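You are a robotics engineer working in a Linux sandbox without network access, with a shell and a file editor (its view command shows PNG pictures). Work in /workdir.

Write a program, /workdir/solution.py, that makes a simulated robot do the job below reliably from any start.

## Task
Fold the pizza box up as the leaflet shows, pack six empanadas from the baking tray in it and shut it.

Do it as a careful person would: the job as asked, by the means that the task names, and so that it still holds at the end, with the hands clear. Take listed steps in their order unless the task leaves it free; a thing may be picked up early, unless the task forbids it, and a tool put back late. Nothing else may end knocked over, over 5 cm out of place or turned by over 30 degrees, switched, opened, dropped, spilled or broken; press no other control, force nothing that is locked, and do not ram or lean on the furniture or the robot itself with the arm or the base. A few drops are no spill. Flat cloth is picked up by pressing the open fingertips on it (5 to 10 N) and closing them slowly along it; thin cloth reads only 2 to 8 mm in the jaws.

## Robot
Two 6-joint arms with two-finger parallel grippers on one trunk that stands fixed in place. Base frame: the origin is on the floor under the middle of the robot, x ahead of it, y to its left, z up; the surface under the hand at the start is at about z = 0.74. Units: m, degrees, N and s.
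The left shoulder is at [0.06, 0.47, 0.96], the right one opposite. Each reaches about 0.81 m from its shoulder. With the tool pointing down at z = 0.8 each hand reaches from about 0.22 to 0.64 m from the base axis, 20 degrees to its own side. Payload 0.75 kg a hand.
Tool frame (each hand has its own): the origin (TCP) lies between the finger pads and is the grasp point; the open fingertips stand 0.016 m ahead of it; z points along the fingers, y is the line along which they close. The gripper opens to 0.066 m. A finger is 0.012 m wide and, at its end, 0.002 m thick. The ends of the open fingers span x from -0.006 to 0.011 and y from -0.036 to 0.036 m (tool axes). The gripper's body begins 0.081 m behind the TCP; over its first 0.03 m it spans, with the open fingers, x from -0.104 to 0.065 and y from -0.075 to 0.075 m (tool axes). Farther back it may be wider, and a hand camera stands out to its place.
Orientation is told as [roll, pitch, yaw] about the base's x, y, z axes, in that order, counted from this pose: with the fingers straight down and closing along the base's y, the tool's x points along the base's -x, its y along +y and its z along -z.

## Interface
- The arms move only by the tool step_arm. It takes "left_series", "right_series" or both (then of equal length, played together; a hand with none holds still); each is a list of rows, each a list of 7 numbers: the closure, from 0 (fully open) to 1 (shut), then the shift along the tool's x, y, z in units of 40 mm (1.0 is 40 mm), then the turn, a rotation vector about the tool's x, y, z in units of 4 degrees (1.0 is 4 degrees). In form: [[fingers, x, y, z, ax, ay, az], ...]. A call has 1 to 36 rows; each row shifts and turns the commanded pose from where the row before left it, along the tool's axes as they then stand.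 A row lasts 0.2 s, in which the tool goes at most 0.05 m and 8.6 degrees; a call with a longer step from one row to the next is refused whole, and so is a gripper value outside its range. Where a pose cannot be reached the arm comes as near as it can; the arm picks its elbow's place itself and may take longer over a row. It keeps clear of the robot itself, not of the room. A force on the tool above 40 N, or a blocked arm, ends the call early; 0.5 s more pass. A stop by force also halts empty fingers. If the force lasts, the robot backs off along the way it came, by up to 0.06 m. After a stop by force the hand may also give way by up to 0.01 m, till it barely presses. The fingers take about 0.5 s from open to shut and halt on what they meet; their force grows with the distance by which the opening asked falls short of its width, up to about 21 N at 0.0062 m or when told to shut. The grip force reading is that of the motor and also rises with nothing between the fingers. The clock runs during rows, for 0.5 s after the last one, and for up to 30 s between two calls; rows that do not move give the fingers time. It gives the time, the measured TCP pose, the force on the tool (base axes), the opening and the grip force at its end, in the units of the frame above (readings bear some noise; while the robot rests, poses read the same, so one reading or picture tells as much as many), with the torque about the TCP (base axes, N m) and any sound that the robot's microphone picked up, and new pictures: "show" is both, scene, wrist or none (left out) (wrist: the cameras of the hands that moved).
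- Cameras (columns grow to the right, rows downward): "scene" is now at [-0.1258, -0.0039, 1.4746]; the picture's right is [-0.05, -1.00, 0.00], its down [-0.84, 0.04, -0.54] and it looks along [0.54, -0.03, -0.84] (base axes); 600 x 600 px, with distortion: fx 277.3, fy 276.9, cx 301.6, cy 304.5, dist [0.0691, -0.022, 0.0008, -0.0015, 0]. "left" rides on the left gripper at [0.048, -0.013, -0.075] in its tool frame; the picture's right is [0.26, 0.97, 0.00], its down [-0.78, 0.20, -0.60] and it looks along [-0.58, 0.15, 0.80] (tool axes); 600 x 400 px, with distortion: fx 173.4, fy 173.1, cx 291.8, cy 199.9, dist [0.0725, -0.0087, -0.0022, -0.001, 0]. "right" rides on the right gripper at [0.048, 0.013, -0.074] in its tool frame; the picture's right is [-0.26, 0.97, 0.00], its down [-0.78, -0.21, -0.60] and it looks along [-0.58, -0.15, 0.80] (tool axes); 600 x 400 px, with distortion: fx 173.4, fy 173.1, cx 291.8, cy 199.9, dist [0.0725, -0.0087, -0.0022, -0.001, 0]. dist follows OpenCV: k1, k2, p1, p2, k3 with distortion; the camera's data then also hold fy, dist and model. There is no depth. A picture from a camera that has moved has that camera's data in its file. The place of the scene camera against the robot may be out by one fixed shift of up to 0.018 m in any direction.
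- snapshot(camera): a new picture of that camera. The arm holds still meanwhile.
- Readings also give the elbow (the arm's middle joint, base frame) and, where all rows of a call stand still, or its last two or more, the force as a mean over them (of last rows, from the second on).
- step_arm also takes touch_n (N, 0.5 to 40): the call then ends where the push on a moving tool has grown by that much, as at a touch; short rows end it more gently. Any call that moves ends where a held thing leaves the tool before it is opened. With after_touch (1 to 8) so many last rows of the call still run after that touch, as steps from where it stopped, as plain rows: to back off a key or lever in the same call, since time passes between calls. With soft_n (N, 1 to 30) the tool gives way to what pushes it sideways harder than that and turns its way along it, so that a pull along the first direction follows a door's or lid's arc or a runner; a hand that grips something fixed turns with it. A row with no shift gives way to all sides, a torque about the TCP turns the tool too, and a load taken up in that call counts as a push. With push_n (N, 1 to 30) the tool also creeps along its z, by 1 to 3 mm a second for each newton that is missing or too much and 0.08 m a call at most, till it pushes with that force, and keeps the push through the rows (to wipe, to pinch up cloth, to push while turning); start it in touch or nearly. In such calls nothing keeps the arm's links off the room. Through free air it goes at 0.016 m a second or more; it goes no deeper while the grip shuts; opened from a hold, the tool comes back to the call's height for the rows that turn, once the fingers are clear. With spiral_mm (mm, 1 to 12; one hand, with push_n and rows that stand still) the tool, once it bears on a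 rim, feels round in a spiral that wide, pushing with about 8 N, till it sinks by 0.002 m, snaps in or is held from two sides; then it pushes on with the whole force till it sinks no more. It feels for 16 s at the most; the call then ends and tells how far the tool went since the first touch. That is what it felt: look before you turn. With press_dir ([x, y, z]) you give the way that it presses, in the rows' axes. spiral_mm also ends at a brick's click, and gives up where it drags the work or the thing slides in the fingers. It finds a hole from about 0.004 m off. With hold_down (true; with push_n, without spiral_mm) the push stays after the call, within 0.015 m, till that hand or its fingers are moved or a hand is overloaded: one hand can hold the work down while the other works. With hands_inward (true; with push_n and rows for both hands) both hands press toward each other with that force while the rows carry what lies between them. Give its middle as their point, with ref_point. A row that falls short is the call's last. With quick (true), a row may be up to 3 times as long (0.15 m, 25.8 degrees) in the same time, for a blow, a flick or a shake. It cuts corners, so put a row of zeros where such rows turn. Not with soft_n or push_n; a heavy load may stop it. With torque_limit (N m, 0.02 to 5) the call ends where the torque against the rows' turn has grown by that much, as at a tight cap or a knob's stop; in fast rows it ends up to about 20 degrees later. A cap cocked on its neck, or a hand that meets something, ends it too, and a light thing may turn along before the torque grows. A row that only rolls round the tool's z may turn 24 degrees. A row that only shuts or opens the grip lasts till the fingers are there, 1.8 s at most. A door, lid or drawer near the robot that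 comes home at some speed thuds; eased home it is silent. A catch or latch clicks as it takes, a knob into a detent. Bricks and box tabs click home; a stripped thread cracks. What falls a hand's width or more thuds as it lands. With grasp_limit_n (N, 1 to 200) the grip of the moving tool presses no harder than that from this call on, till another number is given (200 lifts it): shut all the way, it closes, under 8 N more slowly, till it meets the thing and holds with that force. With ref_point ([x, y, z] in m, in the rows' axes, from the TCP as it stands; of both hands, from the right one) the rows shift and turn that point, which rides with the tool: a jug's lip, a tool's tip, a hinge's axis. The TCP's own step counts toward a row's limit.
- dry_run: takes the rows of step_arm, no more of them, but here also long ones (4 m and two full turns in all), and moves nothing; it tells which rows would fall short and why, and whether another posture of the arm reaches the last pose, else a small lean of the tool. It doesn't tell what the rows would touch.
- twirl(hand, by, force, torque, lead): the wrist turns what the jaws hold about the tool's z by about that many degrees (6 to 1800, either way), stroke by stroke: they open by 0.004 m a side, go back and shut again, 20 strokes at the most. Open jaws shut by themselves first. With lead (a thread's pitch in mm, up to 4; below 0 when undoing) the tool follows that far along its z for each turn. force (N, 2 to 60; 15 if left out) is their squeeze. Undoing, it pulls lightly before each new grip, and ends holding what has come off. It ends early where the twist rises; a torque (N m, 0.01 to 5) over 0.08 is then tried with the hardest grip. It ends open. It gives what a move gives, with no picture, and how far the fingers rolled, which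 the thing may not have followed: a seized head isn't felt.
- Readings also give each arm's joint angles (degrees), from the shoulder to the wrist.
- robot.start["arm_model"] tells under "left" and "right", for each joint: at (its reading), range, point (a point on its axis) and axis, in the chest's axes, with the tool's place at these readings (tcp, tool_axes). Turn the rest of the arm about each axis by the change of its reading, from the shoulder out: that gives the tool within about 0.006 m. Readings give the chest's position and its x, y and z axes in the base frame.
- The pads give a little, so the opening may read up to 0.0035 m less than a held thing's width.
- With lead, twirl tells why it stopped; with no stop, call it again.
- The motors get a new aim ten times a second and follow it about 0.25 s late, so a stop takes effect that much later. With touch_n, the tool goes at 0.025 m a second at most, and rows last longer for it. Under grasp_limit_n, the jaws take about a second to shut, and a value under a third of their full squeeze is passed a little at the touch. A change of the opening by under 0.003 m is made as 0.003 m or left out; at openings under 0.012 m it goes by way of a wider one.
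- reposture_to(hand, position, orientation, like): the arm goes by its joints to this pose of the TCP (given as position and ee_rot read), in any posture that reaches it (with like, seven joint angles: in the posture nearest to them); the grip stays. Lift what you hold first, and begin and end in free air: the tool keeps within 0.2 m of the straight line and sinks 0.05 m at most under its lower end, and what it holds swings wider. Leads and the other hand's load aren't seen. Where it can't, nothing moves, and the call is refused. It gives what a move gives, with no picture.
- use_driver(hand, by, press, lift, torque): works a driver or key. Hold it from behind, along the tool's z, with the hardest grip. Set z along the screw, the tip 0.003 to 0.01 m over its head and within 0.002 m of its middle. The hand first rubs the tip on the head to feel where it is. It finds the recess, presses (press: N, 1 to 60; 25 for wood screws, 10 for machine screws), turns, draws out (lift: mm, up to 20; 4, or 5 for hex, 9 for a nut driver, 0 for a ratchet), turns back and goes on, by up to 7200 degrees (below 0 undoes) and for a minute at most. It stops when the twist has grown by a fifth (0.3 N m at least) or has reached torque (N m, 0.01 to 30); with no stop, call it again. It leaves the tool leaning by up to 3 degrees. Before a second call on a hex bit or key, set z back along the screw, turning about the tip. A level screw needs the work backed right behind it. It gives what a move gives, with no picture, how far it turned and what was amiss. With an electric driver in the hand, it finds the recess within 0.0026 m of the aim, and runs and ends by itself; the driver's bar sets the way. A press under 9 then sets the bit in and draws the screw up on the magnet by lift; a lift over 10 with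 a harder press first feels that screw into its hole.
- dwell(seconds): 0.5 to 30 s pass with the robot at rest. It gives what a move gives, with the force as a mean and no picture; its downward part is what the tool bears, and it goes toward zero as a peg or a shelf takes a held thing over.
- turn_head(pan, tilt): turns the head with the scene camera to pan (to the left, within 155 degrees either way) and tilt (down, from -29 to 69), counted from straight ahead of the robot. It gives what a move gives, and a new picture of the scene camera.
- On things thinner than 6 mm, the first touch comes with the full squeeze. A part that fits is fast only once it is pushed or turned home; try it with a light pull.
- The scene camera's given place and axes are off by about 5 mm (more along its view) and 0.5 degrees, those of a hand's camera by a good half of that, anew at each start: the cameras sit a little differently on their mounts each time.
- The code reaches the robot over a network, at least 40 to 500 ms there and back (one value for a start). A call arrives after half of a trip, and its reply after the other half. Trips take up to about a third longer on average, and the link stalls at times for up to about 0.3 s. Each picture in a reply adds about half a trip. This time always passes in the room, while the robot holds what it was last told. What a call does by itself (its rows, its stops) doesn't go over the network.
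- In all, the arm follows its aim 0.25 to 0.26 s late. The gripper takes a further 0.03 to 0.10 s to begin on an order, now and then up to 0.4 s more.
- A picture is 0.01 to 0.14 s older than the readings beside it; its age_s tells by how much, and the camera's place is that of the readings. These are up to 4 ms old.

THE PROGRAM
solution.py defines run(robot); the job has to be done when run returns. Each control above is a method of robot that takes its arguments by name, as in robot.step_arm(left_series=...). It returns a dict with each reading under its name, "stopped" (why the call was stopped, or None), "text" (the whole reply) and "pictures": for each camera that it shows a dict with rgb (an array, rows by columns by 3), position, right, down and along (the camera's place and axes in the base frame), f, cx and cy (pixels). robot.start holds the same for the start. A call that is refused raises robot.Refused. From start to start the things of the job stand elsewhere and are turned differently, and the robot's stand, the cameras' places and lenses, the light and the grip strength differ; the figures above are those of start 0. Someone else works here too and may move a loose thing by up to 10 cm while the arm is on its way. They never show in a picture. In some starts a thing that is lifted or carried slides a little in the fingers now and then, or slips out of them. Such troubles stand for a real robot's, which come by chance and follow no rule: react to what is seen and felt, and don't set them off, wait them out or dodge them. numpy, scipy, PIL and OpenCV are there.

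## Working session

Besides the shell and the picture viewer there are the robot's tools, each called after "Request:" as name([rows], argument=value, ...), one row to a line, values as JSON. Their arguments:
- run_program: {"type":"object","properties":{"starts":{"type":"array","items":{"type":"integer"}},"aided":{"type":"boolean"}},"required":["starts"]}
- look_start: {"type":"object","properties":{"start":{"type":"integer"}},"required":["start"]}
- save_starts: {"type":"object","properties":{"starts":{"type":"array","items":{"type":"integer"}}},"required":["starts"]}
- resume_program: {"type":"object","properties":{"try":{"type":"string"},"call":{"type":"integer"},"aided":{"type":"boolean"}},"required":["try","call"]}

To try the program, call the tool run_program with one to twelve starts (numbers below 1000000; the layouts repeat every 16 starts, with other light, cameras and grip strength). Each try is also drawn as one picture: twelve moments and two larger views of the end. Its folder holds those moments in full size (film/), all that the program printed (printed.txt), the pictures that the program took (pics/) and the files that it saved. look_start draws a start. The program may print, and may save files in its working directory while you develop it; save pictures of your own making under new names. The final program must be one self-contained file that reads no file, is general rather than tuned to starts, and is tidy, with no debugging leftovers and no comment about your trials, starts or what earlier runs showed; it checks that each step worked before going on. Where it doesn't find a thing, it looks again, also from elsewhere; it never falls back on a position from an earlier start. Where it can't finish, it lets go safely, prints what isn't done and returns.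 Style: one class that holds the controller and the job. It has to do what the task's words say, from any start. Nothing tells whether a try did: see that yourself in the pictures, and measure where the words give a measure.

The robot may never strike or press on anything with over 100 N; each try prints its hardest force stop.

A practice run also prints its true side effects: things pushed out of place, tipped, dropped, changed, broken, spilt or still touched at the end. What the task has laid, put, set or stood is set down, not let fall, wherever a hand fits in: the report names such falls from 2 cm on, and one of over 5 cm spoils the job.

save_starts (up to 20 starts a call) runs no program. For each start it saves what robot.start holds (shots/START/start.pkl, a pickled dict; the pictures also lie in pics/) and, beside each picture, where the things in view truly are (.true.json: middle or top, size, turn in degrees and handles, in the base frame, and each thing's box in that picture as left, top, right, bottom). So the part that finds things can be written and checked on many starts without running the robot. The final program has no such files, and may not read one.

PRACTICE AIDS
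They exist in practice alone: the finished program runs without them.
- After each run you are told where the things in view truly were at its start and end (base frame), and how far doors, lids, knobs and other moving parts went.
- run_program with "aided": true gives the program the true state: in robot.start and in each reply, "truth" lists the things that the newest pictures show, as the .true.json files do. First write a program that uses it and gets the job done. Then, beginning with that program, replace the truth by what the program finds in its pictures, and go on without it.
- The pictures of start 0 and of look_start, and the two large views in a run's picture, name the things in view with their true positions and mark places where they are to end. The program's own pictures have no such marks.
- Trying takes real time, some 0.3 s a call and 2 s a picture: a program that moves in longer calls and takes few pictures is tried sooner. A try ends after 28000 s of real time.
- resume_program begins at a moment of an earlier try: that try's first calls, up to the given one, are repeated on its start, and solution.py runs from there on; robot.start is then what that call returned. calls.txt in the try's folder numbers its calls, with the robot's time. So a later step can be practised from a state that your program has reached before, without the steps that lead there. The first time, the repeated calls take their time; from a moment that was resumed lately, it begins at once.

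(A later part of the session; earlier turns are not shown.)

View /workdir/pics/p102.png

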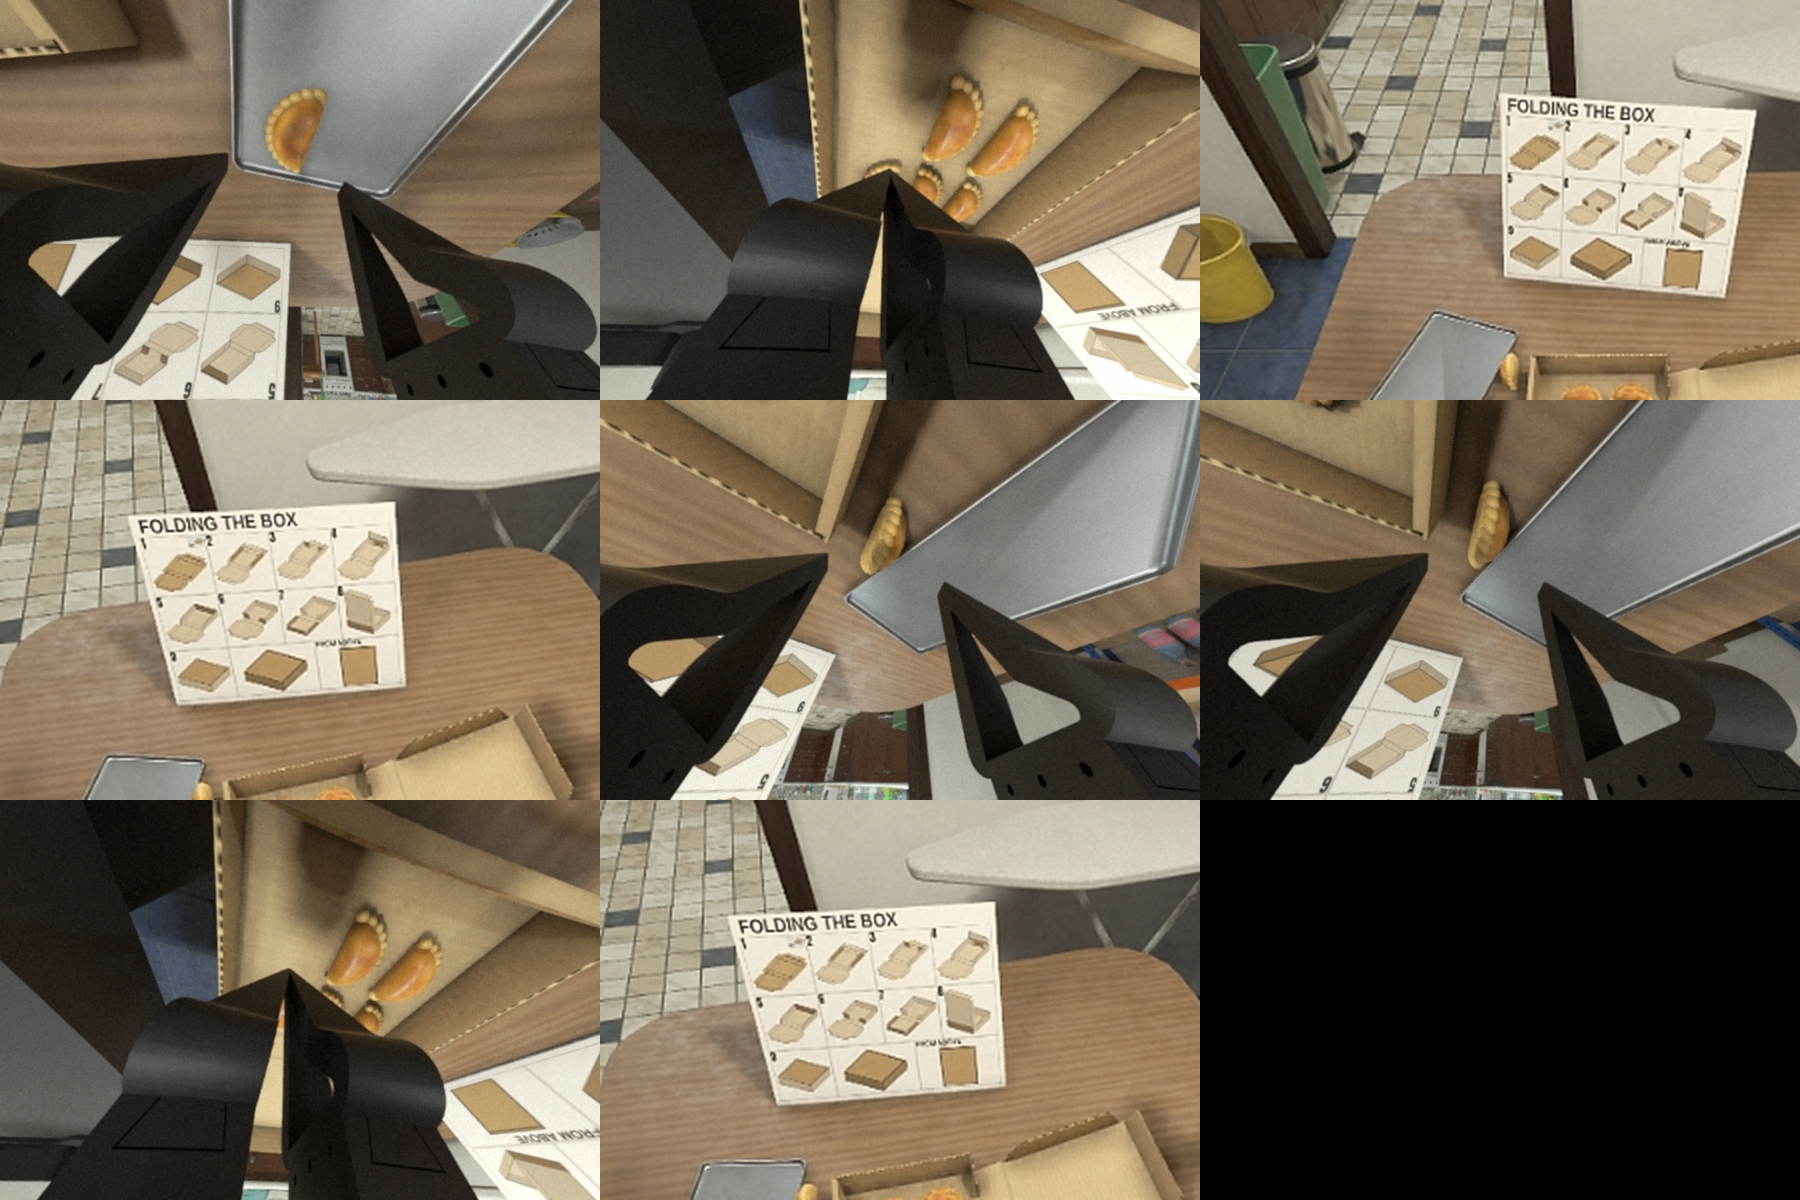

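```bash
cd /workdir; for d in runs/*/; do [ -f $d/log.txt ] || continue; n=$(grep -c ' got ' $d/log.txt); [ $n -gt 0 ] && echo -n "${d#runs/}:$n/$(grep -c ' set ' $d/log.txt) "; done; echo; sed -n '/^def crust/,$p' src/b_see.py
```

```text
078_start34/:6/6 078_start42/:6/6 078_start44/:6/6 080_start51/:6/6 080_start55/:6/6 080_start57/:6/6 080_start61/:6/6 085_start64/:5/4 085_start66/:6/6 085_start68/:6/6 085_start69/:7/6 085_start72/:6/6 085_start74/:6/6 085_start78/:6/6 085_start79/:6/6 086_start70/:6/6 086_start76/:6/6 086_start80/:7/6 086_start82/:6/6 086_start87/:8/6 086_start89/:5/5 086_start93/:6/6 088_start100/:6/6 088_start102/:7/5 088_start103/:7/6 088_start106/:6/6 088_start109/:6/6 088_start76/:6/6 088_start82/:6/6 088_start83/:6/6 088_start89/:7/6 088_start91/:7/6 088_start94/:6/6 088_start95/:8/6 
def crust(view, x):
    """The map of the table, in cells of CELL, of what has the colour of baked dough."""
    layers = np.dstack([view['warm'], view['rgb'][..., 0]]).astype(np.float32)
    warm, red = from_above(view, x, layers, TABLE + 0.015, CELL).transpose(2, 0, 1)
    wood = (warm > 0.2) & (red > 70)
    if wood.any():
        wood = (warm > min(0.55, np.median(warm[wood])) + 0.21) & (red > 0.72 * np.median(red[wood]))
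    mask = wood.astype(np.uint8)
    gleams = [c for c in cv2.findContours(mask, cv2.RETR_LIST, cv2.CHAIN_APPROX_NONE)[0]
              if cv2.contourArea(c) * CELL ** 2 < 0.0008]
    for outline in gleams:
        cv2.drawContours(mask, [outline], 0, 1, -1)
    return cv2.morphologyEx(mask, cv2.MORPH_OPEN, np.ones((4, 4)))


def pastries(mask, neck=3):
    """The single empanadas on that map: each one's middle and the direction of its length."""
    found = []
    for outline in cv2.findContours(mask, cv2.RETR_EXTERNAL, cv2.CHAIN_APPROX_NONE)[0]:
        points = outline[:, 0, ::-1] * CELL + AREA[:, 0]
        m = cv2.moments(cv2.convexHull(outline))
        way = spin(2, 0.5 * np.arctan2(2 * m['mu11'], m['mu02'] - m['mu20']))[:2, :2]
        low, high = (points @ way).min(0), (points @ way).max(0)
        if (abs(high - low - [0.06, 0.034]) < [0.022, 0.017]).all() and m['m00'] * CELL ** 2 > 0.0006:
            found.append((np.r_[way @ (low + high) / 2, TABLE], np.r_[way[:, 0], 0]))
        elif neck < 9 and 0.0018 < cv2.contourArea(outline) * CELL ** 2 < 0.013:
            blob = cv2.drawContours(np.zeros_like(mask), [outline], 0, 1, -1)
            cores = cv2.distanceTransform(blob, cv2.DIST_L2, 5) > neck
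            owner = cv2.distanceTransformWithLabels((~cores).astype(np.uint8), cv2.DIST_L2, 5)[1]
            for k in np.unique(owner):
                found += pastries(blob * (owner == k), neck + 1)
    return found
```

```bash
cd /workdir; for d in 085_start69 086_start80 086_start87 088_start103 088_start89 088_start91 088_start95; do echo "## $d"; sed -n '/^== 7/,/^== 8/p' runs/$d/log.txt | grep -E ' got | set |slip|^L' | sed -E 's/^L[0-9]+ (t[0-9]+) .*/\1/; s/err.*w([0-9.]+\/)/w\1/; s/ +/ /g; s/ l tip//' | tr '\n' '|' | sed -E 's/\| set [^|]*\|/|set|/g; s/\|t[0-9]+//g' | cut -c1-900; echo; done
```

```text
## 085_start69
t1349| got (-4 296 7) w36.9/0 g3 stock 6/0.0 emp(359 286) d(8 -1 4)| >>['slip']| got (7 296 8) w36.5/0 g5 stock 6/0.0 emp(366 287) d(8 -0 -3)|set| got (52 365 7) w36.9/0 g3 stock 5/1.0 emp(416 355) d(6 5 3)|set| got (107 429 8) w36.5/0 g4 stock 4/2.0 emp(472 418) d(5 3 0)|set| got (54 248 5) w36.5/0 g4 stock 3/2.9 emp(418 239) d(7 4 -0)|set| got (111 312 6) w36.9/0 g2 stock 2/3.8 emp(475 302) d(7 1 0)|set| got (165 379 6) w36.9/0 g2 stock 1/4.8 emp(530 370) d(7 4 0)|set|

## 086_start80
t1206| got (43 322 6) w37.4/0 g4 stock 6/0.0 emp(420 305) d(13 -2 -9)|set| got (67 251 7) w36.5/0 g4 stock 5/0.9 emp(438 232) d(11 -1 -4)|set| got (123 352 6) w36.5/0 g5 stock 4/1.9 emp(503 330) d(12 1 -2)|set| got (150 276 6) w36.5/0 g4 stock 3/3.0 emp(522 254) d(12 -2 0)|set| got (210 377 6) w36.4/0 g4 stock 2/4.0 emp(588 350) d(14 -2 -3)| >>['slip']| got (203 371 7) w36.4/0 g8 stock 2/4.0 emp(579 345) d(14 -2 -2)|set| got (232 307 7) w37.1/0 g3 stock 1/4.9 emp(605 279) d(11 1 -2)|set|

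## 086_start87
t1499| got (-45 318 6) w37.1/0 g2 stock 6/0.0 emp(331 307) d(0 -0 6)|set| got (-58 241 8) w38.2/0 g3 stock 5/1.0 emp(322 235) d(6 2 17)|set| got (27 310 5) w0.0/0 g5 stock 4/2.1 emp(417 294) d(1 4 2)| got (-35 293 6) w37.6/0 g3 stock 4/2.0 emp(350 283) d(3 2 7)|set| got (21 226 6) w36.7/0 g4 stock 3/3.1 emp(401 215) d(1 -1 6)|set| got (113 299 6) w36.4/0 g4 stock 2/4.0 emp(501 279) d(1 6 1)|set| got (103 224 5) w36.4/0 g4 stock 1/5.1 emp(486 203) d(1 4 1)| >>['slip']| got (107 221 4) w36.7/0 g4 stock 1/5.1 emp(490 201) d(2 5 3)|set|

## 088_start103
t1103| got (-44 315 5) w36.4/0 g3 stock 6/0.0 emp(332 307) d(1 0 3)|set| got (-52 241 5) w39.2/0 g3 stock 5/1.0 emp(322 233) d(6 -0 17)|set| got (43 302 7) w36.8/0 g3 stock 4/2.1 emp(416 292) d(-0 2 1)|set| got (27 226 6) w36.2/0 g3 stock 3/3.1 emp(400 217) d(-0 1 2)|set| got (122 293 3) w36.4/0 g4 stock 2/4.1 emp(501 277) d(1 4 1)| >>['slip']| got (122 293 5) w37.0/0 g3 stock 2/4.1 emp(497 280) d(1 4 1)|set| got (119 214 6) w36.4/0 g4 stock 1/5.2 emp(487 202) d(2 3 1)|set|

## 088_start89
t1176| got (-3 390 6) w36.7/0 g2 stock 6/0.0 emp(376 380) d(6 3 -1)|set| got (14 308 8) w36.3/0 g4 stock 5/0.8 emp(390 295) d(2 2 -5)|set| got (56 413 5) w37.0/0 g3 stock 4/1.7 emp(446 396) d(2 3 -2)| >>['slip']| got (44 416 5) w36.3/0 g4 stock 4/1.7 emp(436 401) d(3 5 -1)|set| got (34 229 4) w36.3/0 g4 stock 3/2.5 emp(411 214) d(5 6 2)|set| got (85 332 5) w36.3/0 g4 stock 2/3.4 emp(467 313) d(5 4 0)|set| got (114 247 6) w36.5/0 g3 stock 1/4.5 emp(485 229) d(5 4 1)|set|

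## 088_start91
t1118| got (12 295 5) w51.5/0 g2 stock 6/0.0 emp(385 285) d(1 3 0)| got (28 316 7) w36.9/0 g3 stock 6/0.0 emp(404 304) d(-0 2 6)|set| got (59 366 6) w36.4/0 g4 stock 5/1.0 emp(438 353) d(-1 5 5)|set| got (109 434 6) w36.4/0 g4 stock 4/2.2 emp(495 417) d(-0 5 1)|set| got (67 252 4) w36.4/0 g4 stock 3/3.1 emp(441 237) d(1 4 -1)|set| got (117 316 4) w36.7/0 g4 stock 2/4.1 emp(497 300) d(1 2 4)|set| got (171 390 7) w36.4/0 g5 stock 1/5.1 emp(553 369) d(-0 7 3)|set|

## 088_start95
t1112| got (44 304 7) w36.4/0 g3 stock 6/0.0 emp(393 287) d(1 1 -3)|set| got (60 231 7) w36.7/0 g4 stock 5/0.9 emp(414 215) d(-1 1 -1)|set| got (113 336 8) w37.2/0 g3 stock 4/1.9 emp(474 316) d(0 3 3)| >>['slip']| got (107 346 15) w42.4/0 g2 stock 4/1.9 emp(465 325) d(1 3 4)| >>['slip']| got (98 318 7) w36.4/0 g3 stock 4/1.9 emp(459 303) d(0 3 -0)|set| got (144 251 6) w36.7/0 g4 stock 3/3.0 emp(501 237) d(0 1 0)|set| got (206 351 7) w36.4/0 g4 stock 2/3.9 emp(562 336) d(1 1 -2)|set| got (225 278 6) w36.7/0 g4 stock 1/4.8 emp(584 266) d(1 3 1)|set|
```

```bash
cd /workdir; for d in runs/085_* runs/086_* runs/087_* runs/088_*; do grep -h '68:w' $d/log.txt | while read l; do echo "${d#runs/???_start} $(echo "$l" | sed -E 's/.*(\[[^]]*\] )?(\[[^]]*\] 68:w)/\2/; s/:w/w/g; s/>>//g' | cut -c1-230)"; done; done; grep -n "def tip" -A8 src/a_head.py; grep -n "def yielding" -B3 -A14 src/a_head.py; grep -n "^def at" -A6 src/a_head.py
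```

```text
66 [90 57 60 94 92 2,0] 68w0 [90 67 83 2,0] 72w2 [86 74 91 2,0] 76w-1 [86 79 96 2,0] 80w-0 [86 83 94 2,0] 82w0 [87 85 90 2,0] 84w0 [87 87 90 2,0] 86w0 [87 88 90 2,0] 87w0 [87 89 89 2,1] [88 93 86 2,1]
68 [90 58 60 95 95 1,-1] 68w-0 [86 71 78 1,-1] 72w1 [86 76 89 1,-1] 76w-2 [86 80 94 1,-1] 80w-1 [87 84 92 1,-1] 82w-0 [87 85 90 1,-1] 84w-1 [87 87 90 1,-1] 86w0 [87 89 90 1,-1] 87w-0 [87 89 89 1,-1] [88 94 86 1,-1]
69 [90 57 62 96 95 1,0] 68w-0 [85 72 78 1,0] 72w-0 [86 76 90 1,-2] 76w0 [86 80 92 1,-2] 80w0 [87 84 90 1,-2] 82w0 [87 85 90 1,-2] 84w0 [87 87 90 1,-3] 86w-0 [87 88 90 1,-2] 87w-0 [87 89 89 1,-2] [88 93 87 1,-2]
72 [90 57 60 95 94 1,0] 68w-0 [85 72 78 2,-1] 72w-0 [86 76 89 2,-1] 76w0 [86 80 92 2,-1] 80w0 [87 83 90 2,-2] 82w-0 [87 85 90 2,-2] 84w-0 [87 87 90 2,-2] 86w1 [87 89 90 2,-2] 87w-0 [87 89 89 2,-1] [88 94 86 2,-1]
74 [90 57 61 95 89 1,-1] 68w0 [88 68 82 1,-2] 72w1 [87 73 92 1,-2] 76w0 [87 79 95 1,-1] 80w1 [87 83 91 1,-1] 82w1 [87 85 90 -0,-1] 84w-0 [87 86 90 -0,-1] 86w0 [87 88 90 -0,-1] 87w-0 [87 89 89 -0,0] [88 93 86 -0,0]
78 [90 58 61 91 94 1,1] 68w-0 [86 71 78 1,-0] 72w1 [86 76 89 1,-0] 76w1 [86 80 93 1,-0] 80w0 [87 84 91 1,-0] 82w-1 [87 85 91 1,-0] 84w1 [87 87 90 0,-0] 86w0 [87 88 90 0,-0] 87w0 [87 89 89 0,1] [88 93 86 0,1]
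79 [90 59 60 96 87 -0,-1] 68w0 [85 72 75 -0,-1] 72w-0 [86 76 86 -0,-3] 76w1 [86 80 89 -0,-3] 80w-1 [86 83 89 -0,-3] 82w0 [86 83 89 -0,-3] 84w-1 [87 86 90 -0,-4] 86w-0 [87 88 90 -0,-3] 87w0 [87 89 89 -0,-3] [88 93 86 -0,-3]
70 [91 57 60 94 93 -0,0] 68w-2 [89 68 84 -0,0] 72w1 [87 75 94 -0,0] 76w1 [86 80 96 -0,0] 80w-1 [87 84 95 -0,0] 82w0 [87 85 90 -0,0] 84w1 [87 87 90 -0,0] 86w0 [87 88 90 -0,0] 87w0 [87 89 89 -0,1] [88 93 87 -0,1]
76 ['slip'] 68w-2 [86 72 32 3,-17] 72w-1 [85 74 49 3,-24] 76w1 [86 77 51 4,-26] 80w1 [86 80 51 4,-26] 82w-1 [86 82 51 4,-28] 84w2 [87 83 51 3,-30] 86w-0 [88 84 51 3,-32] 87w1 [87 83 52 3,-39] [87 85 56 3,-40]
76 ['FORCE'] 68w0 [? 102 94 36,9] 72w0 [? 102 92 36,9] 76w1 [? 102 91 36,9] 80w1 [? 102 90 36,9] 82w2 [? 102 90 36,9] 84w1 [? 102 89 36,9] 86w-0 [? 102 89 36,9] 87w-0 [? 102 89 36,9] [? 102 88 36,9]
76 [? 80 81 96 85 3,-1] 68w0 [-0 21 105 12,99] 72w-1 [-0 21 105 12,99] 76w-1 [-0 21 105 12,99] 80w-1 [-0 21 105 12,99] 82w0 [-0 21 ? 12,100] 84w-0 [-0 21 ? 12,100] 86w1 [-0 21 ? 12,100] 87w-0 [-0 21 ? 12,100] [-0 20 ? 12,100]
80 [90 59 59 93 93 -1,-2] 68w-0 [86 71 76 -1,-2] 72w-0 [86 76 88 -1,-2] 76w0 [86 80 91 -1,-2] 80w0 [86 83 90 -1,-2] 82w0 [87 86 90 -1,-2] 84w-0 [87 87 90 -1,-2] 86w0 [87 88 90 -1,-2] 87w-0 [87 89 89 -1,-2] [88 94 86 -1,-2]
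82 [2 ? ? ? ? 2,2] 68w-1 [-0 22 ? 3,11] 72w-0 [-0 22 ? 3,12] 76w-0 [-0 22 ? 3,12] 80w-0 [-0 22 ? 3,12] 82w1 [-0 22 ? 3,12] 84w0 [-0 22 ? 3,12] 86w0 [-0 22 ? 3,12] 87w-1 [-0 22 ? 3,13] [-0 22 ? 3,13]
82 [2 ? ? ? ? 1,1] 68w0 [-0 21 ? 2,14] 72w0 [-0 21 ? 2,14] 76w0 [-0 21 ? 2,14] 80w0 [-0 21 ? 2,15] 82w1 [-0 21 ? 2,15] 84w1 [-0 21 ? 2,15] 86w-0 [-0 21 ? 2,15] 87w-0 [-0 21 ? 2,15] [-0 21 ? 2,15]
82 [2 ? ? ? ? 1,-0] 68w0 [-0 22 ? 2,12] 72w0 [-0 22 ? 2,12] 76w0 [-0 22 ? 2,12] 80w0 [-0 22 ? 2,12] 82w1 [-0 22 ? 2,13] 84w1 [-0 22 ? 2,13] 86w-0 [-0 22 ? 2,13] 87w-0 [-0 22 ? 2,13] [-0 22 ? 2,13]
82 [2 ? ? ? ? 1,1] 68w-1 [-0 22 ? 1,10] 72w-0 [-0 22 ? 1,11] 76w-0 [-0 22 ? 1,11] 80w-0 [-0 22 ? 1,11] 82w1 [-0 22 ? 1,11] 84w-0 [-0 22 ? 1,11] 86w-0 [-0 22 ? 1,11] 87w-0 [-0 22 ? 1,11] [-0 22 ? 1,12]
82 [2 ? ? ? ? 1,-1] 68w-1 [-0 22 ? 2,12] 72w-0 [-0 22 ? 2,12] 76w-0 [-0 21 ? 2,13] 80w-0 [-0 21 ? 2,13] 82w1 [-0 21 ? 3,13] 84w0 [-0 21 ? 3,13] 86w0 [-0 21 ? 3,13] 87w0 [-0 21 ? 3,13] [-0 21 ? 3,14]
82 [2 ? ? ? ? 1,0] 68w-1 [-0 22 ? 1,8] 72w-0 [-0 22 ? 1,9] 76w-0 [-0 22 ? 1,9] 80w-0 [-0 22 ? 1,9] 82w1 [-0 22 ? 1,9] 84w0 [-0 22 ? 1,9] 86w0 [-0 22 ? 1,9] 87w0 [-0 22 ? 1,9] [-0 22 ? 1,10]
87 [91 57 63 97 94 2,1] 68w-0 [86 71 80 2,1] 72w-0 [86 76 88 2,-3] 76w-0 [86 79 90 2,-3] 80w0 [86 83 88 2,-3] ['slip'] 82w-0 [87 85 90 2,-4] 84w-1 [87 84 90 3,-4] 86w0 [87 85 90 3,-4] 87w-0 [87 86 90 3,-4] [87 90 89 3,-4]
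93 [91 58 60 97 94 1,1] 68w0 [88 69 82 1,1] 72w2 [86 76 91 1,1] 76w-1 [86 80 98 1,-0] 80w-0 [87 83 97 1,-0] 82w0 [87 86 91 1,-0] 84w1 [87 87 90 1,-0] 86w1 [87 88 90 1,-0] 87w0 [87 89 89 1,1] [88 94 86 1,1]
100 [90 67 60 3,1] 68w-2 [86 76 60 3,1] 72w-0 [86 81 72 4,-0] 76w-0 [86 83 76 5,-2]
100 [85 72 61 3,1] 68w1 [85 75 64 3,-0] 72w1 [86 78 79 3,-2] 76w1 [86 82 81 3,-2] 80w1 [86 82 84 3,-2] 82w2 [86 82 82 4,-3] 84w0 [86 82 83 5,-4] 86w1 [86 83 80 5,-4] 87w0 [90 86 50 4,-3] [90 87 29 4,-3]
100 [85 72 50 4,0] 68w1 [86 76 57 4,0] 72w-1 [86 79 77 5,-1] 76w-0 [86 83 78 5,-1] 80w-0 [86 82 85 5,-2] ['slip'] 82w0 [86 82 87 5,-3] 84w0 [86 82 87 5,-3] 86w0 [88 85 60 5,-3] 87w-0 [89 85 59 5,-3] [90 86 43 5,-3]
100 [85 72 54 2,2] 68w1 [86 75 62 2,1] 72w1 [86 79 77 3,-2] 76w1 [86 84 73 3,-3] 80w1 [86 84 72 5,-5] 82w0 [86 84 72 5,-5] 84w0 [86 84 72 5,-5] 86w0 [90 86 51 3,-4] 87w0 [90 86 47 3,-4] [90 88 27 3,-4]
100 [85 72 49 4,1] 68w1 [86 76 57 5,0] 72w0 [86 80 72 5,-4] 76w0 [86 83 77 5,-4] 80w0 [86 83 76 6,-6] 82w1 [86 83 76 6,-6] 84w2 [86 83 76 6,-6] 86w1 [90 86 51 4,-6] 87w0 [90 86 46 4,-5] [90 88 25 4,-5]
100 [85 72 51 4,1] 68w1 [86 76 57 4,-1] 72w-1 [86 80 71 5,-4] 76w-0 [86 83 77 5,-4] 80w-1 [86 83 76 5,-5] 82w1 [86 83 76 5,-5] 84w2 [86 83 75 5,-5] 86w1 [89 87 48 4,-5] 87w0 [90 86 47 4,-5] [90 88 25 4,-5]
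103 [90 66 58 3,-0] 68w-1 [86 75 58 3,-0] 72w-0 [86 79 70 5,-2] 76w-0 [86 83 76 6,-4] 80w-1 [86 83 75 7,-5] 82w1 [86 83 73 7,-5] 84w1 [86 84 73 7,-5] 86w1 [90 85 55 5,-4] 87w0 [90 85 53 5,-4] [90 87 30 5,-4]
103 [85 71 52 4,0] 68w-2 [85 75 61 4,-1] 72w-0 [86 78 78 5,-3] 76w0 [86 82 81 5,-3] 80w0 [86 83 81 5,-3] 82w0 [86 83 81 6,-4] 84w1 [86 83 81 6,-4] 86w-0 [90 85 56 5,-4] 87w0 [90 85 53 5,-4] [90 87 32 5,-4]
103 [85 72 51 3,-0] 68w-2 [85 75 60 3,-2] 72w-0 [86 78 80 5,-3] 76w0 [86 82 82 5,-3] 80w1 [86 82 85 5,-3] 82w1 [86 82 85 5,-4] 84w1 [86 83 85 6,-5] 86w1 [90 86 54 5,-5] 87w0 [90 86 50 5,-5] [90 87 29 5,-5]
103 [85 72 51 3,-0] 68w-2 [85 75 58 3,-0] 72w-0 [86 79 74 3,-4] 76w0 [86 83 78 4,-4] 80w1 [86 83 79 4,-4] 82w1 [86 83 79 4,-5] 84w1 [86 83 79 4,-5] 86w1 [86 83 76 4,-5] 87w-0 [90 86 50 4,-5] [90 87 30 4,-5]
103 [85 72 51 2,-1] 68w-2 [85 75 61 3,-3] 72w-0 [86 78 80 3,-4] 76w1 [86 81 83 4,-4] 80w1 [86 82 86 4,-4] 82w1 [86 82 86 4,-5] 84w1 [86 82 89 5,-5] 86w-0 [90 85 56 4,-5] 87w0 [90 85 52 4,-5] [90 87 31 4,-5]
103 [85 72 49 2,-1] 68w-1 [85 75 60 2,-1] 72w0 [86 78 77 3,-4] 76w0 [86 82 80 3,-5] 80w1 [86 83 79 3,-5] 82w1 [86 83 79 3,-5] 84w1 [86 83 79 3,-5] 86w-0 [89 86 55 3,-5] 87w0 [90 85 53 3,-6] [90 87 31 3,-6]
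106 [90 67 60 -0,1] 68w-1 [86 77 60 -0,1] 72w2 [86 81 71 2,-1] 76w-1 [86 83 76 4,-3] 80w-1 [86 83 75 5,-5] 82w0 [87 88 58 5,-5] 84w-1 [87 89 59 5,-5] 86w0 [90 86 49 5,-4] 87w-0 [90 86 39 5,-3] [90 89 23 5,-3]
106 [85 73 44 0,3] 68w1 [86 76 51 0,1] 72w1 [86 80 64 2,-3] 76w-1 [86 83 70 4,-5] 80w-1 [87 87 54 5,-6] 82w0 [87 88 53 5,-6] 84w-1 [87 89 52 5,-6] 86w0 [89 86 46 4,-5] 87w0 [90 85 36 4,-5] [90 88 23 4,-5]
109 [90 67 60 1,-0] 68w1 [86 76 60 1,-0] 72w2 [86 81 75 3,-2] 76w-0 [86 83 78 4,-2] 80w0 [86 82 88 4,-3] ['slip'] 82w1 [87 85 90 1,-4] 84w-0 [87 85 90 1,-4] 86w0 [87 86 90 1,-4] 87w1 [87 86 90 1,-4] [87 91 88 1,-4]
76 [90 68 58 2,0] 68w1 [90 72 60 2,0] 72w1 [86 81 72 4,0] 76w-1 [86 83 76 5,-1] 80w-2 [86 83 76 7,-2] 82w-0 [86 83 74 7,-2] 84w1 [86 84 68 7,-2] 86w-0 [88 87 40 6,-2] 87w0 [90 86 33 6,-1] [90 88 23 6,-1]
76 [85 72 45 3,-2] 68w1 [86 75 57 3,-1] 72w0 [86 78 74 4,-2] 76w0 [86 81 78 4,-2] 80w1 [86 83 79 4,-2] 82w-0 [86 83 78 4,-2] 84w1 [87 84 71 5,-3] 86w0 [88 87 53 4,-3] 87w-0 [90 86 53 4,-3] [90 87 49 4,-3]
76 [84 70 65 4,1] 68w-1 [85 73 72 4,0] 72w1 [86 76 84 4,0] 76w2 [86 79 87 5,0] 80w2 [86 83 84 4,0] ['slip'] 82w0 [86 83 88 5,-1] 84w0 [86 84 83 5,-1] 86w1 [88 84 56 5,-1] 87w1 [88 84 56 5,-1] [90 87 53 5,-1]
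76 [85 71 48 4,-11] 68w-1 [85 73 61 5,-5] 72w-1 [86 76 74 5,-5] 76w-0 [86 80 78 5,-5] 80w-0 [87 84 75 5,-5] 82w1 [87 84 73 5,-5] 84w1 [87 86 67 5,-5] 86w1 [90 86 56 5,-5] 87w0 [90 86 56 5,-5] [90 87 51 5,-4]
76 [84 67 77 5,11] 68w0 [85 73 73 4,3] 72w-0 [86 77 80 4,-1] 76w0 [86 80 84 4,-1] 80w0 [86 84 82 4,-1] 82w0 [86 84 80 4,-1] 84w1 [86 84 80 5,-2] 86w-0 [89 86 56 5,-2] 87w-0 [89 87 54 5,-2] [87 90 42 3,9]
76 [84 67 80 6,13] 68w-1 [85 73 74 5,4] 72w1 [86 77 78 5,-1] 76w2 [86 80 81 5,-1] 80w2 [86 84 81 5,-2] 82w0 [86 84 79 5,-2] 84w0 [86 84 79 5,-2] 86w-0 [88 87 56 5,-2] 87w-0 [89 87 53 5,-2] [88 89 43 5,-1]
82 [90 66 59 4,-0] 68w-1 [90 71 67 4,-0] 72w-0 [86 78 79 5,-0] 76w0 [86 82 83 6,-0] 80w1 [86 82 87 6,-0] ['slip'] 82w-0 [87 85 90 4,-0] 84w-0 [87 85 90 5,-1] 86w1 [87 86 90 5,-1] 87w0 [87 86 90 5,-0] [87 90 89 5,-0]
83 [90 65 61 4,2] 68w-1 [88 72 64 4,2] 72w-0 [86 79 79 4,2] 76w0 [86 83 80 4,2] 80w1 [86 82 86 4,2] 82w0 [86 82 87 4,1] 84w0 [86 82 87 5,1] 86w1 [86 83 79 5,1] 87w0 [90 85 52 5,1] [90 87 32 5,1]
83 [85 71 56 3,1] 68w-1 [85 74 67 3,1] 72w-0 [86 78 84 4,1] 76w0 [86 82 85 4,-0] 80w0 [86 83 89 4,-0] 82w0 [87 86 90 3,-0] 84w-0 [87 87 90 3,-0] 86w0 [87 88 90 3,-0] 87w0 [87 89 89 3,1] [88 94 86 3,1]
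89 [90 66 61 2,1] 68w-2 [88 74 61 2,1] 72w-1 [86 80 67 2,-3] 76w-1 [86 83 74 2,-4] 80w-1 [86 84 73 3,-5] 82w0 [86 84 72 3,-5] 84w0 [86 84 72 3,-5] 86w1 [90 85 54 3,-5] 87w0 [90 86 51 3,-5] [90 88 27 3,-5]
89 [85 73 49 2,0] 68w-2 [86 76 56 2,-2] 72w-1 [86 81 71 2,-4] 76w-1 [86 84 73 3,-6] 80w-1 [86 84 73 4,-7] 82w0 [86 84 73 4,-7] 84w0 [86 84 73 4,-7] 86w-0 [90 85 53 2,-6] 87w0 [90 86 50 2,-6] [90 87 29 2,-6]
89 [85 72 49 2,-0] 68w-1 [86 76 59 2,-0] 72w-1 [86 79 75 2,-2] 76w-0 [86 83 79 2,-2] 80w1 [86 83 80 2,-2] 82w2 [86 83 80 2,-2] ['slip'] ['slip'] 84w1 [86 84 73 3,-5] 86w1 [88 84 59 2,-5] 87w0 [89 84 58 2,-5] [90 86 42 2,-5]
89 [85 71 56 2,0] 68w-1 [85 74 64 2,-2] 72w1 [86 78 81 3,-4] 76w2 [86 80 83 3,-4] 80w2 [86 82 83 3,-4] 82w1 [86 82 84 3,-5] ['slip'] 84w-0 [87 86 90 2,-5] 86w0 [87 86 90 2,-5] 87w0 [87 86 90 2,-5] [87 91 88 2,-5]
91 [90 66 57 4,1] 68w-2 [86 76 57 4,1] 72w-0 [86 79 72 6,-1] 76w0 [86 83 75 6,-1]
91 [85 71 58 3,0] 68w-1 [85 74 67 3,0] 72w0 [86 78 84 3,0] 76w1 [86 81 88 3,0] 80w1 [87 83 90 3,0] 82w-1 [87 85 90 3,0] 84w-1 [87 86 90 3,0] 86w1 [87 88 90 3,0] 87w0 [87 89 89 3,1] [87 93 87 3,1]
94 [91 65 62 2,-3] 68w-2 [90 69 72 2,-3] 72w-1 [86 78 82 3,-2] 76w-1 [86 82 87 3,-2] 80w-0 [86 83 88 3,-2] ['slip'] 82w1 [87 85 90 2,-2] 84w-0 [87 85 90 2,-3] 86w1 [87 86 90 2,-3] 87w0 [87 87 90 2,-3] [87 90 89 2,-3]
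95 [90 66 59 1,-0] 68w-2 [87 74 60 1,-0] 72w-0 [86 79 74 1,-2] 76w-0 [86 82 80 1,-2] 80w1 [86 83 81 2,-3] 82w2 [86 83 81 2,-4] 84w1 [86 83 81 3,-4] 86w-0 [90 85 52 2,-4] 87w0 [90 86 48 2,-4] [90 88 25 2,-4]
95 [85 72 47 0,-0] 68w-1 [86 76 60 0,-0] 72w0 [86 78 80 1,-2] 76w0 [86 82 84 1,-2] 80w1 [86 82 85 1,-2] 82w1 [86 83 85 2,-4] 84w0 [86 83 85 2,-4] 86w-0 [90 86 50 2,-4] 87w1 [90 86 47 2,-4] [90 88 25 2,-4]
95 [85 73 47 1,-0] 68w1 [86 76 57 1,-0] 72w1 [86 80 77 1,-2] 76w-1 [86 83 80 1,-2] 80w1 [86 82 83 1,-3] 82w2 [86 82 83 2,-4] 84w1 [86 83 83 2,-4] 86w1 [90 86 51 1,-4] 87w0 [90 86 47 1,-4] [90 88 25 1,-4]
95 [85 73 47 1,-0] 68w1 [86 76 58 1,-0] 72w2 [86 79 77 2,-2] 76w-0 [86 82 82 2,-3] 80w1 [86 82 82 2,-3] 82w2 [86 83 82 3,-4] 84w1 [86 83 82 3,-5] 86w1 [86 83 76 3,-5] 87w1 [90 86 46 3,-4] [90 88 23 3,-4]
95 [85 72 47 1,-0] 68w-2 [86 76 58 1,-0] 72w-0 [86 79 78 2,-1] 76w0 [86 82 82 2,-2] 80w1 [86 82 82 2,-2] 82w1 [86 83 82 3,-4] 84w1 [86 83 82 3,-4] 86w1 [86 83 78 3,-4] 87w1 [90 86 46 3,-4] [90 88 22 3,-4]
95 [85 73 44 1,-0] 68w-2 [86 76 54 1,-0] 72w0 [86 80 71 1,-2] 76w1 [86 83 77 2,-3] 80w-0 [86 83 76 3,-5] 82w2 [86 83 77 3,-5] 84w2 [86 83 76 4,-6] 86w-0 [90 86 51 3,-5] 87w0 [90 86 45 3,-5] [90 88 22 3,-5]
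99:def tip(side=0, width=0.0):
100-    """The end of one finger's pad (side 1 or -1) or the point between them, in the tool frame."""
101-    return np.array([0.0025, side * width / 2, 0.016])
102-
103-
104-def at(point, R, t=tip()):
105-    """The pose that puts the tool point t at this place."""
106-    return np.array(point, float) - R @ t, R
107-
81-    return next((p for p in poses if reachable(h, p) and p[0][0] > 0.22), pose)
82-
83-
84:def yielding(h, q, load=None):
85-    """How far the joints give way under the arm's weight and a load (force, tool point)."""
86-    P, R, pts, axes = frames(h, q)
87-    lever = lambda at, force: (np.cross(at - pts, force) * axes).sum(1)
88-    w, p = lever(pts[3], -Z), lever(P, -Z)
89-    give = np.radians([0, 2.1 * w[1] + 0.5 * p[1], 0.5 * w[2] + 0.6 * p[2], 2 * p[3], 0.1 + 1.5 * p[4], 0])
90-    return give if load is None else give + GIVE * lever(P + R @ load[1], load[0])
91-
92-
93-def between(a, b, step, turn, n=1):
94-    rv = Rot.from_matrix(a[1].T @ b[1]).as_rotvec()
95-    n = int(np.ceil(max(n, np.linalg.norm(b[0] - a[0]) / step, np.degrees(np.linalg.norm(rv)) / turn) - 1e-6))
96-    return [(a[0] + (b[0] - a[0]) * t, a[1] @ Rot.from_rotvec(rv * t).as_matrix()) for t in np.arange(1, n + 1) / n]
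97-
98-
104:def at(point, R, t=tip()):
105-    """The pose that puts the tool point t at this place."""
106-    return np.array(point, float) - R @ t, R
107-
108-
109-def tool(z, y):
110-    z = unit(z)
```

```bash
cd /workdir; for d in runs/085_* runs/086_* runs/088_*; do echo "${d#runs/} $(awk '/^== /{printf "%s:%d ", $2, n; n=0} / d[0-9]+ /{n++}' $d/log.txt | sed -E 's/[0-9]:0 //g') $(grep survey $d/log.txt | cut -c1-110) $(grep -m1 -oE 'squeezed.*g[0-9]+ ' $d/log.txt | grep -oE 'g[0-9]+')"; done; grep -B3 -A3 -m1 'click' runs/085_start79/log.txt | cut -c1-100,250-500
```

```text
085_start64 1:3 2:2 6:3  survey [ 5.5 -1.5] [-1.1  0.1  0.1  2.7 -3.1 -1.3] [ 1.2  0.1  0.  -3.5 -2.  -2. ] [-0.4  0.6  2. ] [-0.9 -1.6 g21
085_start66 1:4 2:1 6:6  survey [-1.2  2.5] [-0.6  0.4  0.1  3.   0.7  2.5] [ 0.1 -0.  -0.4  0.9  0.9 -0.1] [-0.6 -0.5 -1.8] [ 0.9  0.7 g26
085_start68 1:3 2:1 6:6  survey [1.6 1.3] [ 0.   0.2 -0.3  1.3  0.6  3.5] [ 0.9  0.   0.  -1.4 -1.2 -0.1] [ 0.2 -0.2 -2.5] [ 1.5  0.5 - g34
085_start69 1:2 2:1 6:5  survey [ 7.6 -1.1] [ 1.1 -0.1 -0.3 -2.6 -0.9  0.7] [ 0.2 -0.2  0.2 -0.8 -2.4 -3.4] [ 5.3 -5.8 -6.9] [ 3.2 -1.5 g30
085_start70 1:5 2:1  survey [-0.9 -0.4] [-1.3  0.2 -0.1  3.2 -1.6 -1.3] [ 0.3 -0.  -0.1 -0.8  0.7 -3.2] [-3.8 -0.3  2.1] [0.  0.8 1 g22
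085_start72 1:2 2:1 6:5  survey [-0.1  1.3] [ 0.3  0.  -0.1  0.4  0.8  2.1] [-1.2 -0.2  0.1  3.5 -0.1 -2.1] [ 0.1  0.3 -1.6] [ 2.4  1.6 g33
085_start74 1:4 2:2 6:4  survey [-0.4 -3. ] [ 0.4  0.1  0.3 -1.8 -1.   1.5] [-0.4 -0.4  0.5 -0.   0.3 -1.5] [-3.   4.   0.7] [-2.2  1.5 g33
085_start76 1:4 2:1  survey [-2.1  7.2] [ 2.9 -0.5  1.  -4.7  2.6 -2.4] [-0.  -0.2 -0.2  3.  -0.3  1.5] [ 0.6 -0.9 -1.8] [ 2.  -0.4 g30
085_start78 1:2 2:1 6:12  survey [-2.9  1.2] [-0.1  0.1 -0.2  0.7  1.9 -2.2] [ 1.7  0.3 -0.5 -3.6  0.5  1.1] [-0.8  2.2  2.7] [ 3.8 -0.4 g30
085_start79 1:3 2:1 6:21  survey [-1.7 -0.8] [-0.1  0.1 -0.2  0.2  1.3  1.7] [ 0.2 -0.   0.1 -0.9  0.3 -4.3] [-2.3  0.3  2.3] [ 1.3  1.2 g24
086_start70 1:3 2:1 6:5  survey [-0.6 -0.6] [-1.3  0.3 -0.2  3.2 -1.6 -1.3] [ 0.3 -0.  -0.1 -0.8  0.7 -3.1] [-3.5 -0.2  1.8] [0.  0.8 1 g24
086_start76 1:2 2:1 6:4  survey [-1.5  7.6] [ 2.9 -0.5  0.9 -4.7  2.6 -2.3] [-0.1 -0.1 -0.4  3.1 -0.2  1.5] [ 0.8 -0.5 -2. ] [ 1.9 -0.7 g33
086_start80 1:2 2:1 6:4  survey [ 7.2 -2. ] [-1.2  0.1  0.1  2.6 -3.1 -1.1] [ 1.1  0.1  0.  -3.5 -2.  -1.9] [-1.7 -2.7 -1.3] [ 4.9  0.6 g23
086_start82 1:3 2:1 6:3  survey [-1.1  2.8] [-0.8  0.5 -0.1  3.1  0.6  2.3] [ 0.  -0.  -0.5  1.   0.9  0.2] [-3.4  0.7 -0.7] [ 2.8  2.6 g32
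086_start83 1:3 2:1  survey [6.7 1.7] [ 0.1 -0.3  0.3 -1.  -2.6 -0.7] [-1.9 -0.2 -0.   4.6 -0.3  1.5] [ 2.7  1.3 -1.6] [-2.3  0.3   g0
086_start87 1:5 2:1 6:4  survey [4.3 0.2] [ 1.  -0.1  0.6 -1.9 -0.9  6.8] [-0.5 -0.  -0.2  1.4 -0.7 -0.2] [ 4.8 -3.  -6.6] [ 1.6 -1.1   g25
086_start89 1:3 2:1 6:9  survey [3.1 1.5] [ 0.1  0.2  0.1  0.6 -0.2  0.5] [-0.4 -0.1  0.1  1.4 -1.1 -0.5] [ 1.8  0.8 -2.1] [0.3 0.9 0.6 g0
086_start91 1:2 2:1  survey [3.2 3.1] [ 1.5 -0.1 -0.  -2.3  1.7 -0.1] [-0.6 -0.3 -0.   3.  -1.2 -3.5] [ 2.6 -1.  -6. ] [ 1.4 -1.3 - 
086_start93 1:2 2:1 6:3  survey [-3.6  2.8] [-0.8  0.2 -0.2  3.   1.6  1. ] [ 0.6 -0.1 -0.1 -0.5  0.7  2.8] [0.7 0.6 1.2] [ 2.3  2.5 -4 g33
088_start100 1:4 2:2 6:31  survey [1.  2.1] [ 0.   0.3 -0.2  1.2  0.6  3.5] [ 1.   0.1  0.  -1.4 -1.2  0.4] [-3.2 -1.2  1.7] [ 3.6  0.8 - g33
088_start102 1:4 2:1 6:4  survey [-0.1 -1.2] [-1.3  0.3  0.   3.2 -1.5 -1.4] [ 0.2 -0.  -0.1 -0.8  0.8 -2.8] [2.5 2.  0.9] [-1.4 -0.9  4 g19
088_start103 1:2 2:1 6:3  survey [ 3.9 -0.5] [ 1.   0.   0.4 -1.9 -0.8  6.9] [-0.5 -0.1 -0.1  1.3 -0.7 -0. ] [-0.3  0.1 -0.6] [-3.6  1.  g15
088_start106 1:2 2:1 6:7  survey [-0.8 -1.9] [ 0.4  0.1  0.2 -1.7 -1.1  1.7] [-0.3 -0.4  0.5  0.   0.3 -1.4] [ 0.3 -1.5 -2. ] [ 2.6 -0.5 g32
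088_start109 1:2 2:1 6:6  survey [-2.9  1.7] [-0.6  0.2 -0.2  3.1  1.6  1.3] [ 0.5 -0.  -0.2 -0.5  0.7  2.9] [ 1.5 -1.  -4.4] [-2.4 -3.  g27
088_start76 1:3 2:2 6:7  survey [-2.   7.6] [ 2.9 -0.5  1.  -4.7  2.6 -2.4] [-0.  -0.2 -0.2  3.  -0.2  1.5] [ 0.9 -0.7 -1.8] [ 1.8 -0.4 g33
088_start82 1:2 2:1 6:4  survey [-1.2  3. ] [-0.7  0.5 -0.1  3.1  0.7  2.3] [ 0.   0.  -0.5  1.   0.9  0.2] [-3.2  0.7 -1. ] [ 2.9  2.8 g33
088_start83 1:3 2:1 6:5  survey [7.  1.7] [ 0.1 -0.4  0.3 -1.  -2.6 -0.7] [-1.9 -0.2 -0.   4.6 -0.3  1.5] [ 2.6  1.3 -1.6] [-2.2  0.4   g33
088_start89 1:2 2:1 6:3  survey [3.8 1. ] [ 0.1  0.3 -0.1  0.7 -0.2  0.5] [-0.5 -0.   0.1  1.5 -1.2 -0.5] [ 2.5  0.7 -2.1] [0.3 0.9 0.6 g30
088_start91 1:2 2:1 6:3  survey [3.2 2.7] [ 1.5 -0.1 -0.  -2.3  1.8 -0. ] [-0.7 -0.4  0.1  3.  -1.3 -3.4] [ 2.  -1.3 -6.1] [ 1.3 -1.  - g17
088_start94 1:2 2:1 6:7  survey [-2.   0.8] [-0.   0.1 -0.2  0.8  2.  -2.5] [ 1.6  0.2 -0.5 -3.6  0.5  1.2] [-2.8  0.8  0.8] [ 4.7  2.8 g24
088_start95 1:2 2:1 6:3  survey [-1.8 -0.8] [-0.2 -0.  -0.3  0.1  1.3  1.5] [ 0.2 -0.1  0.2 -0.9  0.3 -3.5] [-0.6 -0.1 -4.1] [ 0.   1.7 g14
```

```bash
cd /workdir; for d in runs/088_*; do echo "${d#runs/} $(sed -n '/^== 8/,$p' $d/log.txt | grep '^L' | tail -2 | cut -c1-150 | tr '\n' '|')"; done; nproc
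```

```text
088_start100 L118 t2854 l0.61 (355 -37 -3.4) e(-4 -1 1) top=94[88] back=89[84] lid=60[66] flap=58[44] be-=96[89]|L119 t2901 l0.63 (358 -44 -3.2) e(-1 -2 1) top=94[87] back=59[84] lid=48[66] flap=59[43] be-=96[89]|
088_start102 
088_start103 L84 t1700 l0.56 (368 -23 -3.6) e(-2 1 -1) top=95[90] back=94[84] lid=55[67] flap=60[47] fe-=82[90]|L85 t1741 l0.66 (369 -29 -3.6) e(-2 -0 -1) top=95[90] back=57[84] lid=49[67] flap=59[47] fe-=82[90]|
088_start106 L77 t1590 l0.44* (372 14 -1.1) e(0 58 -0) front=95[35] top=95[56] inner=96[64] back=90[84] lid=91[68] flap=90[42]|L78 t1596 l0.43* (372 15 -0.9) e(-0 59 0) front=94[35] top=95[56] inner=97[64] back=91[84] lid=91[68] flap=90[42]|
088_start109 L69 t1497 l0.63 (349 -8 -3.0) e(-1 0 0) top=97[90] back=94[91] lid=56[59] flap=59[60] s+=94[90] fe-=85[90]|L70 t1543 l0.70 (349 -13 -2.7) e(-1 -1 0) top=96[90] back=91[87] lid=88[91] flap=90[88] fe-=84[90]|
088_start76 L97 t2038 l0.20* (367 106 -2.8) e(-6 -13 0) front=97[13] top=95[50] inner=99[64] back=89[75] lid=48[58] flap=58[44] s+=95[91] s-=94[89]|L98 t2084 l0.08* (364 106 -2.8) e(-7 -2 0) front=96[13] top=95[51] inner=99[60] back=90[83] lid=56[64] flap=60[44] s+=95[91] s-=94[89]|
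088_start82 L68 t1437 l0.65 (351 -3 -3.1) e(-4 0 -0) top=97[90] back=92[91] lid=56[57] flap=58[59]|L69 t1484 l0.80 (354 -4 -3.0) e(-2 -1 0) top=97[90] back=91[87] lid=87[90] flap=89[89] be+=94[89]|
088_start83 L75 t1474 l0.65 (372 -19 -1.3) e(-4 -1 -0) inner=97[90] back=85[83] lid=63[66] flap=65[50]|L76 t1514 l0.78 (372 -20 -1.2) e(-3 -2 -0) inner=96[90] back=91[88] lid=90[94] flap=90[86]|
088_start89 L81 t1646 l0.63 (357 -25 -3.8) e(-2 -0 0) top=95[89] back=92[84] lid=57[66] flap=62[55] fe-=82[90]|L82 t1690 l0.80 (356 -31 -3.7) e(-3 -1 0) top=95[89] back=91[87] lid=88[91] flap=91[88] fe-=82[90]|
088_start91 L72 t1436 l0.63 (358 -16 -4.8) e(-3 -0 0) top=97[90] back=91[85] lid=57[65] flap=60[58] fe-=83[90]|L73 t1476 l0.76 (358 -16 -4.8) e(-3 -2 0) top=97[90] back=92[87] lid=89[93] flap=90[87] s+=95[90] fe-=83[90] w-=83[88]|
088_start94 L73 t1831 l0.63 (360 6 -4.7) e(-2 3 0) top=96[89] inner=94[90] back=89[91] lid=60[59] flap=62[62] s+=95[91]|L74 t1890 l0.73 (361 4 -4.8) e(-1 1 0) top=95[90] inner=94[89] back=90[87] lid=89[91] flap=90[88] be-=96[90]|
088_start95 L85 t1745 l0.63 (364 -27 1.8) e(-1 0 -0) top=95[90] back=94[84] lid=54[67] flap=59[42] s-=85[89]|L86 t1786 l0.63 (367 -32 2.2) e(-1 -0 0) top=95[90] back=59[84] lid=47[55] flap=59[42] s-=85[89]|
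2
```

```bash
cd /workdir; cat dev/t16.py | head -40; cat runs/088_start102/pics/1199_left.json | head -c 900; cat dev/t_retry.py; cat dev/t.py
```

```text
exec(open('/workdir/dev/t15.py').read().split("for D in data")[0])
for D in data[8:]+data[:3]:
    x=x0.copy(); x[:3]=json.load(open(D['run']+'/states.json'))['0']['x'][:3]
    for n in ('left','right'):
        fs=sorted([f for f in glob.glob(D['run']+'/pics/*_%s.png'%n) if not f.split('/')[-1].startswith('000')],key=lambda f:int(f.split('/')[-1].split('_')[0]))[:9]
        s=''
        for f in fs:
            view=prepare(n,raw(f)); layers = np.dstack([view['warm'], view['rgb'].mean(2)]).astype(np.float32)
            i, j = ((x[:2] - AREA[:, 0]) / 0.01).astype(int)
            warm, grey = from_above(view, x, layers, TABLE, 0.01)[max(0, i - 10):i + 10, max(0, j - 30):j + 15].transpose(2, 0, 1)
            s+=' %.2f(%d)'%(colour_cast(view,x),(grey>70).sum())
        print(D['run'][-11:],n[0],'%.2f'%(np.median(D['card'][n])-0.43),s)
{"position": [0.388, 0.1241, 0.9042], "right": [-0.5345, 0.8449, -0.0223], "down": [0.6241, 0.4123, 0.6636], "along": [0.5699, 0.3407, -0.7477], "f": 173.4, "cx": 291.8, "cy": 199.9, "fy": 173.1, "dist": [0.0725, -0.0087, -0.0022, -0.001, 0], "model": "radial", "age_s": 0.052}class Abort(Exception): pass
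class T(Dev):
    left=-1
    def probe(s,*a):
        Dev.probe(s,*a); s.left-=1
        if s.left==0: raise Abort()
    def tuck(s,h,o):
        mode,s.mode,n=s.mode,0,s.box()[1]@Y
        if mode: s.log('FORCED',mode)
        if mode==1:
            p,R=s.aim[o]; s.go(o,(p-n*0.22+Z*0.02,R),step=0.012); return
        if mode==2: s.left=4
        try: Job.tuck(s,h,o)
        except Abort:
            p,R=s.aim[o]; s.go(o,(p-n*0.03,R)); s.rise(o); p,R=s.aim[h]; s.go(h,(p+n*0.1+Z*0.05,R),jaws=WIDE); s.rise(h,0.9)
def run(robot):
    j=T(robot,STATE); t=[x for x in robot.start['truth'] if x['name']=='baking tray']; c=t[0]['centre'] if t else (0,0)
    j.mode=0 if c[1]<0.32 else 1 if c[0]<0.41 else 2
    j.steps_from(0)
def run(robot):
    Dev(robot,STATE).steps_from(0)
```

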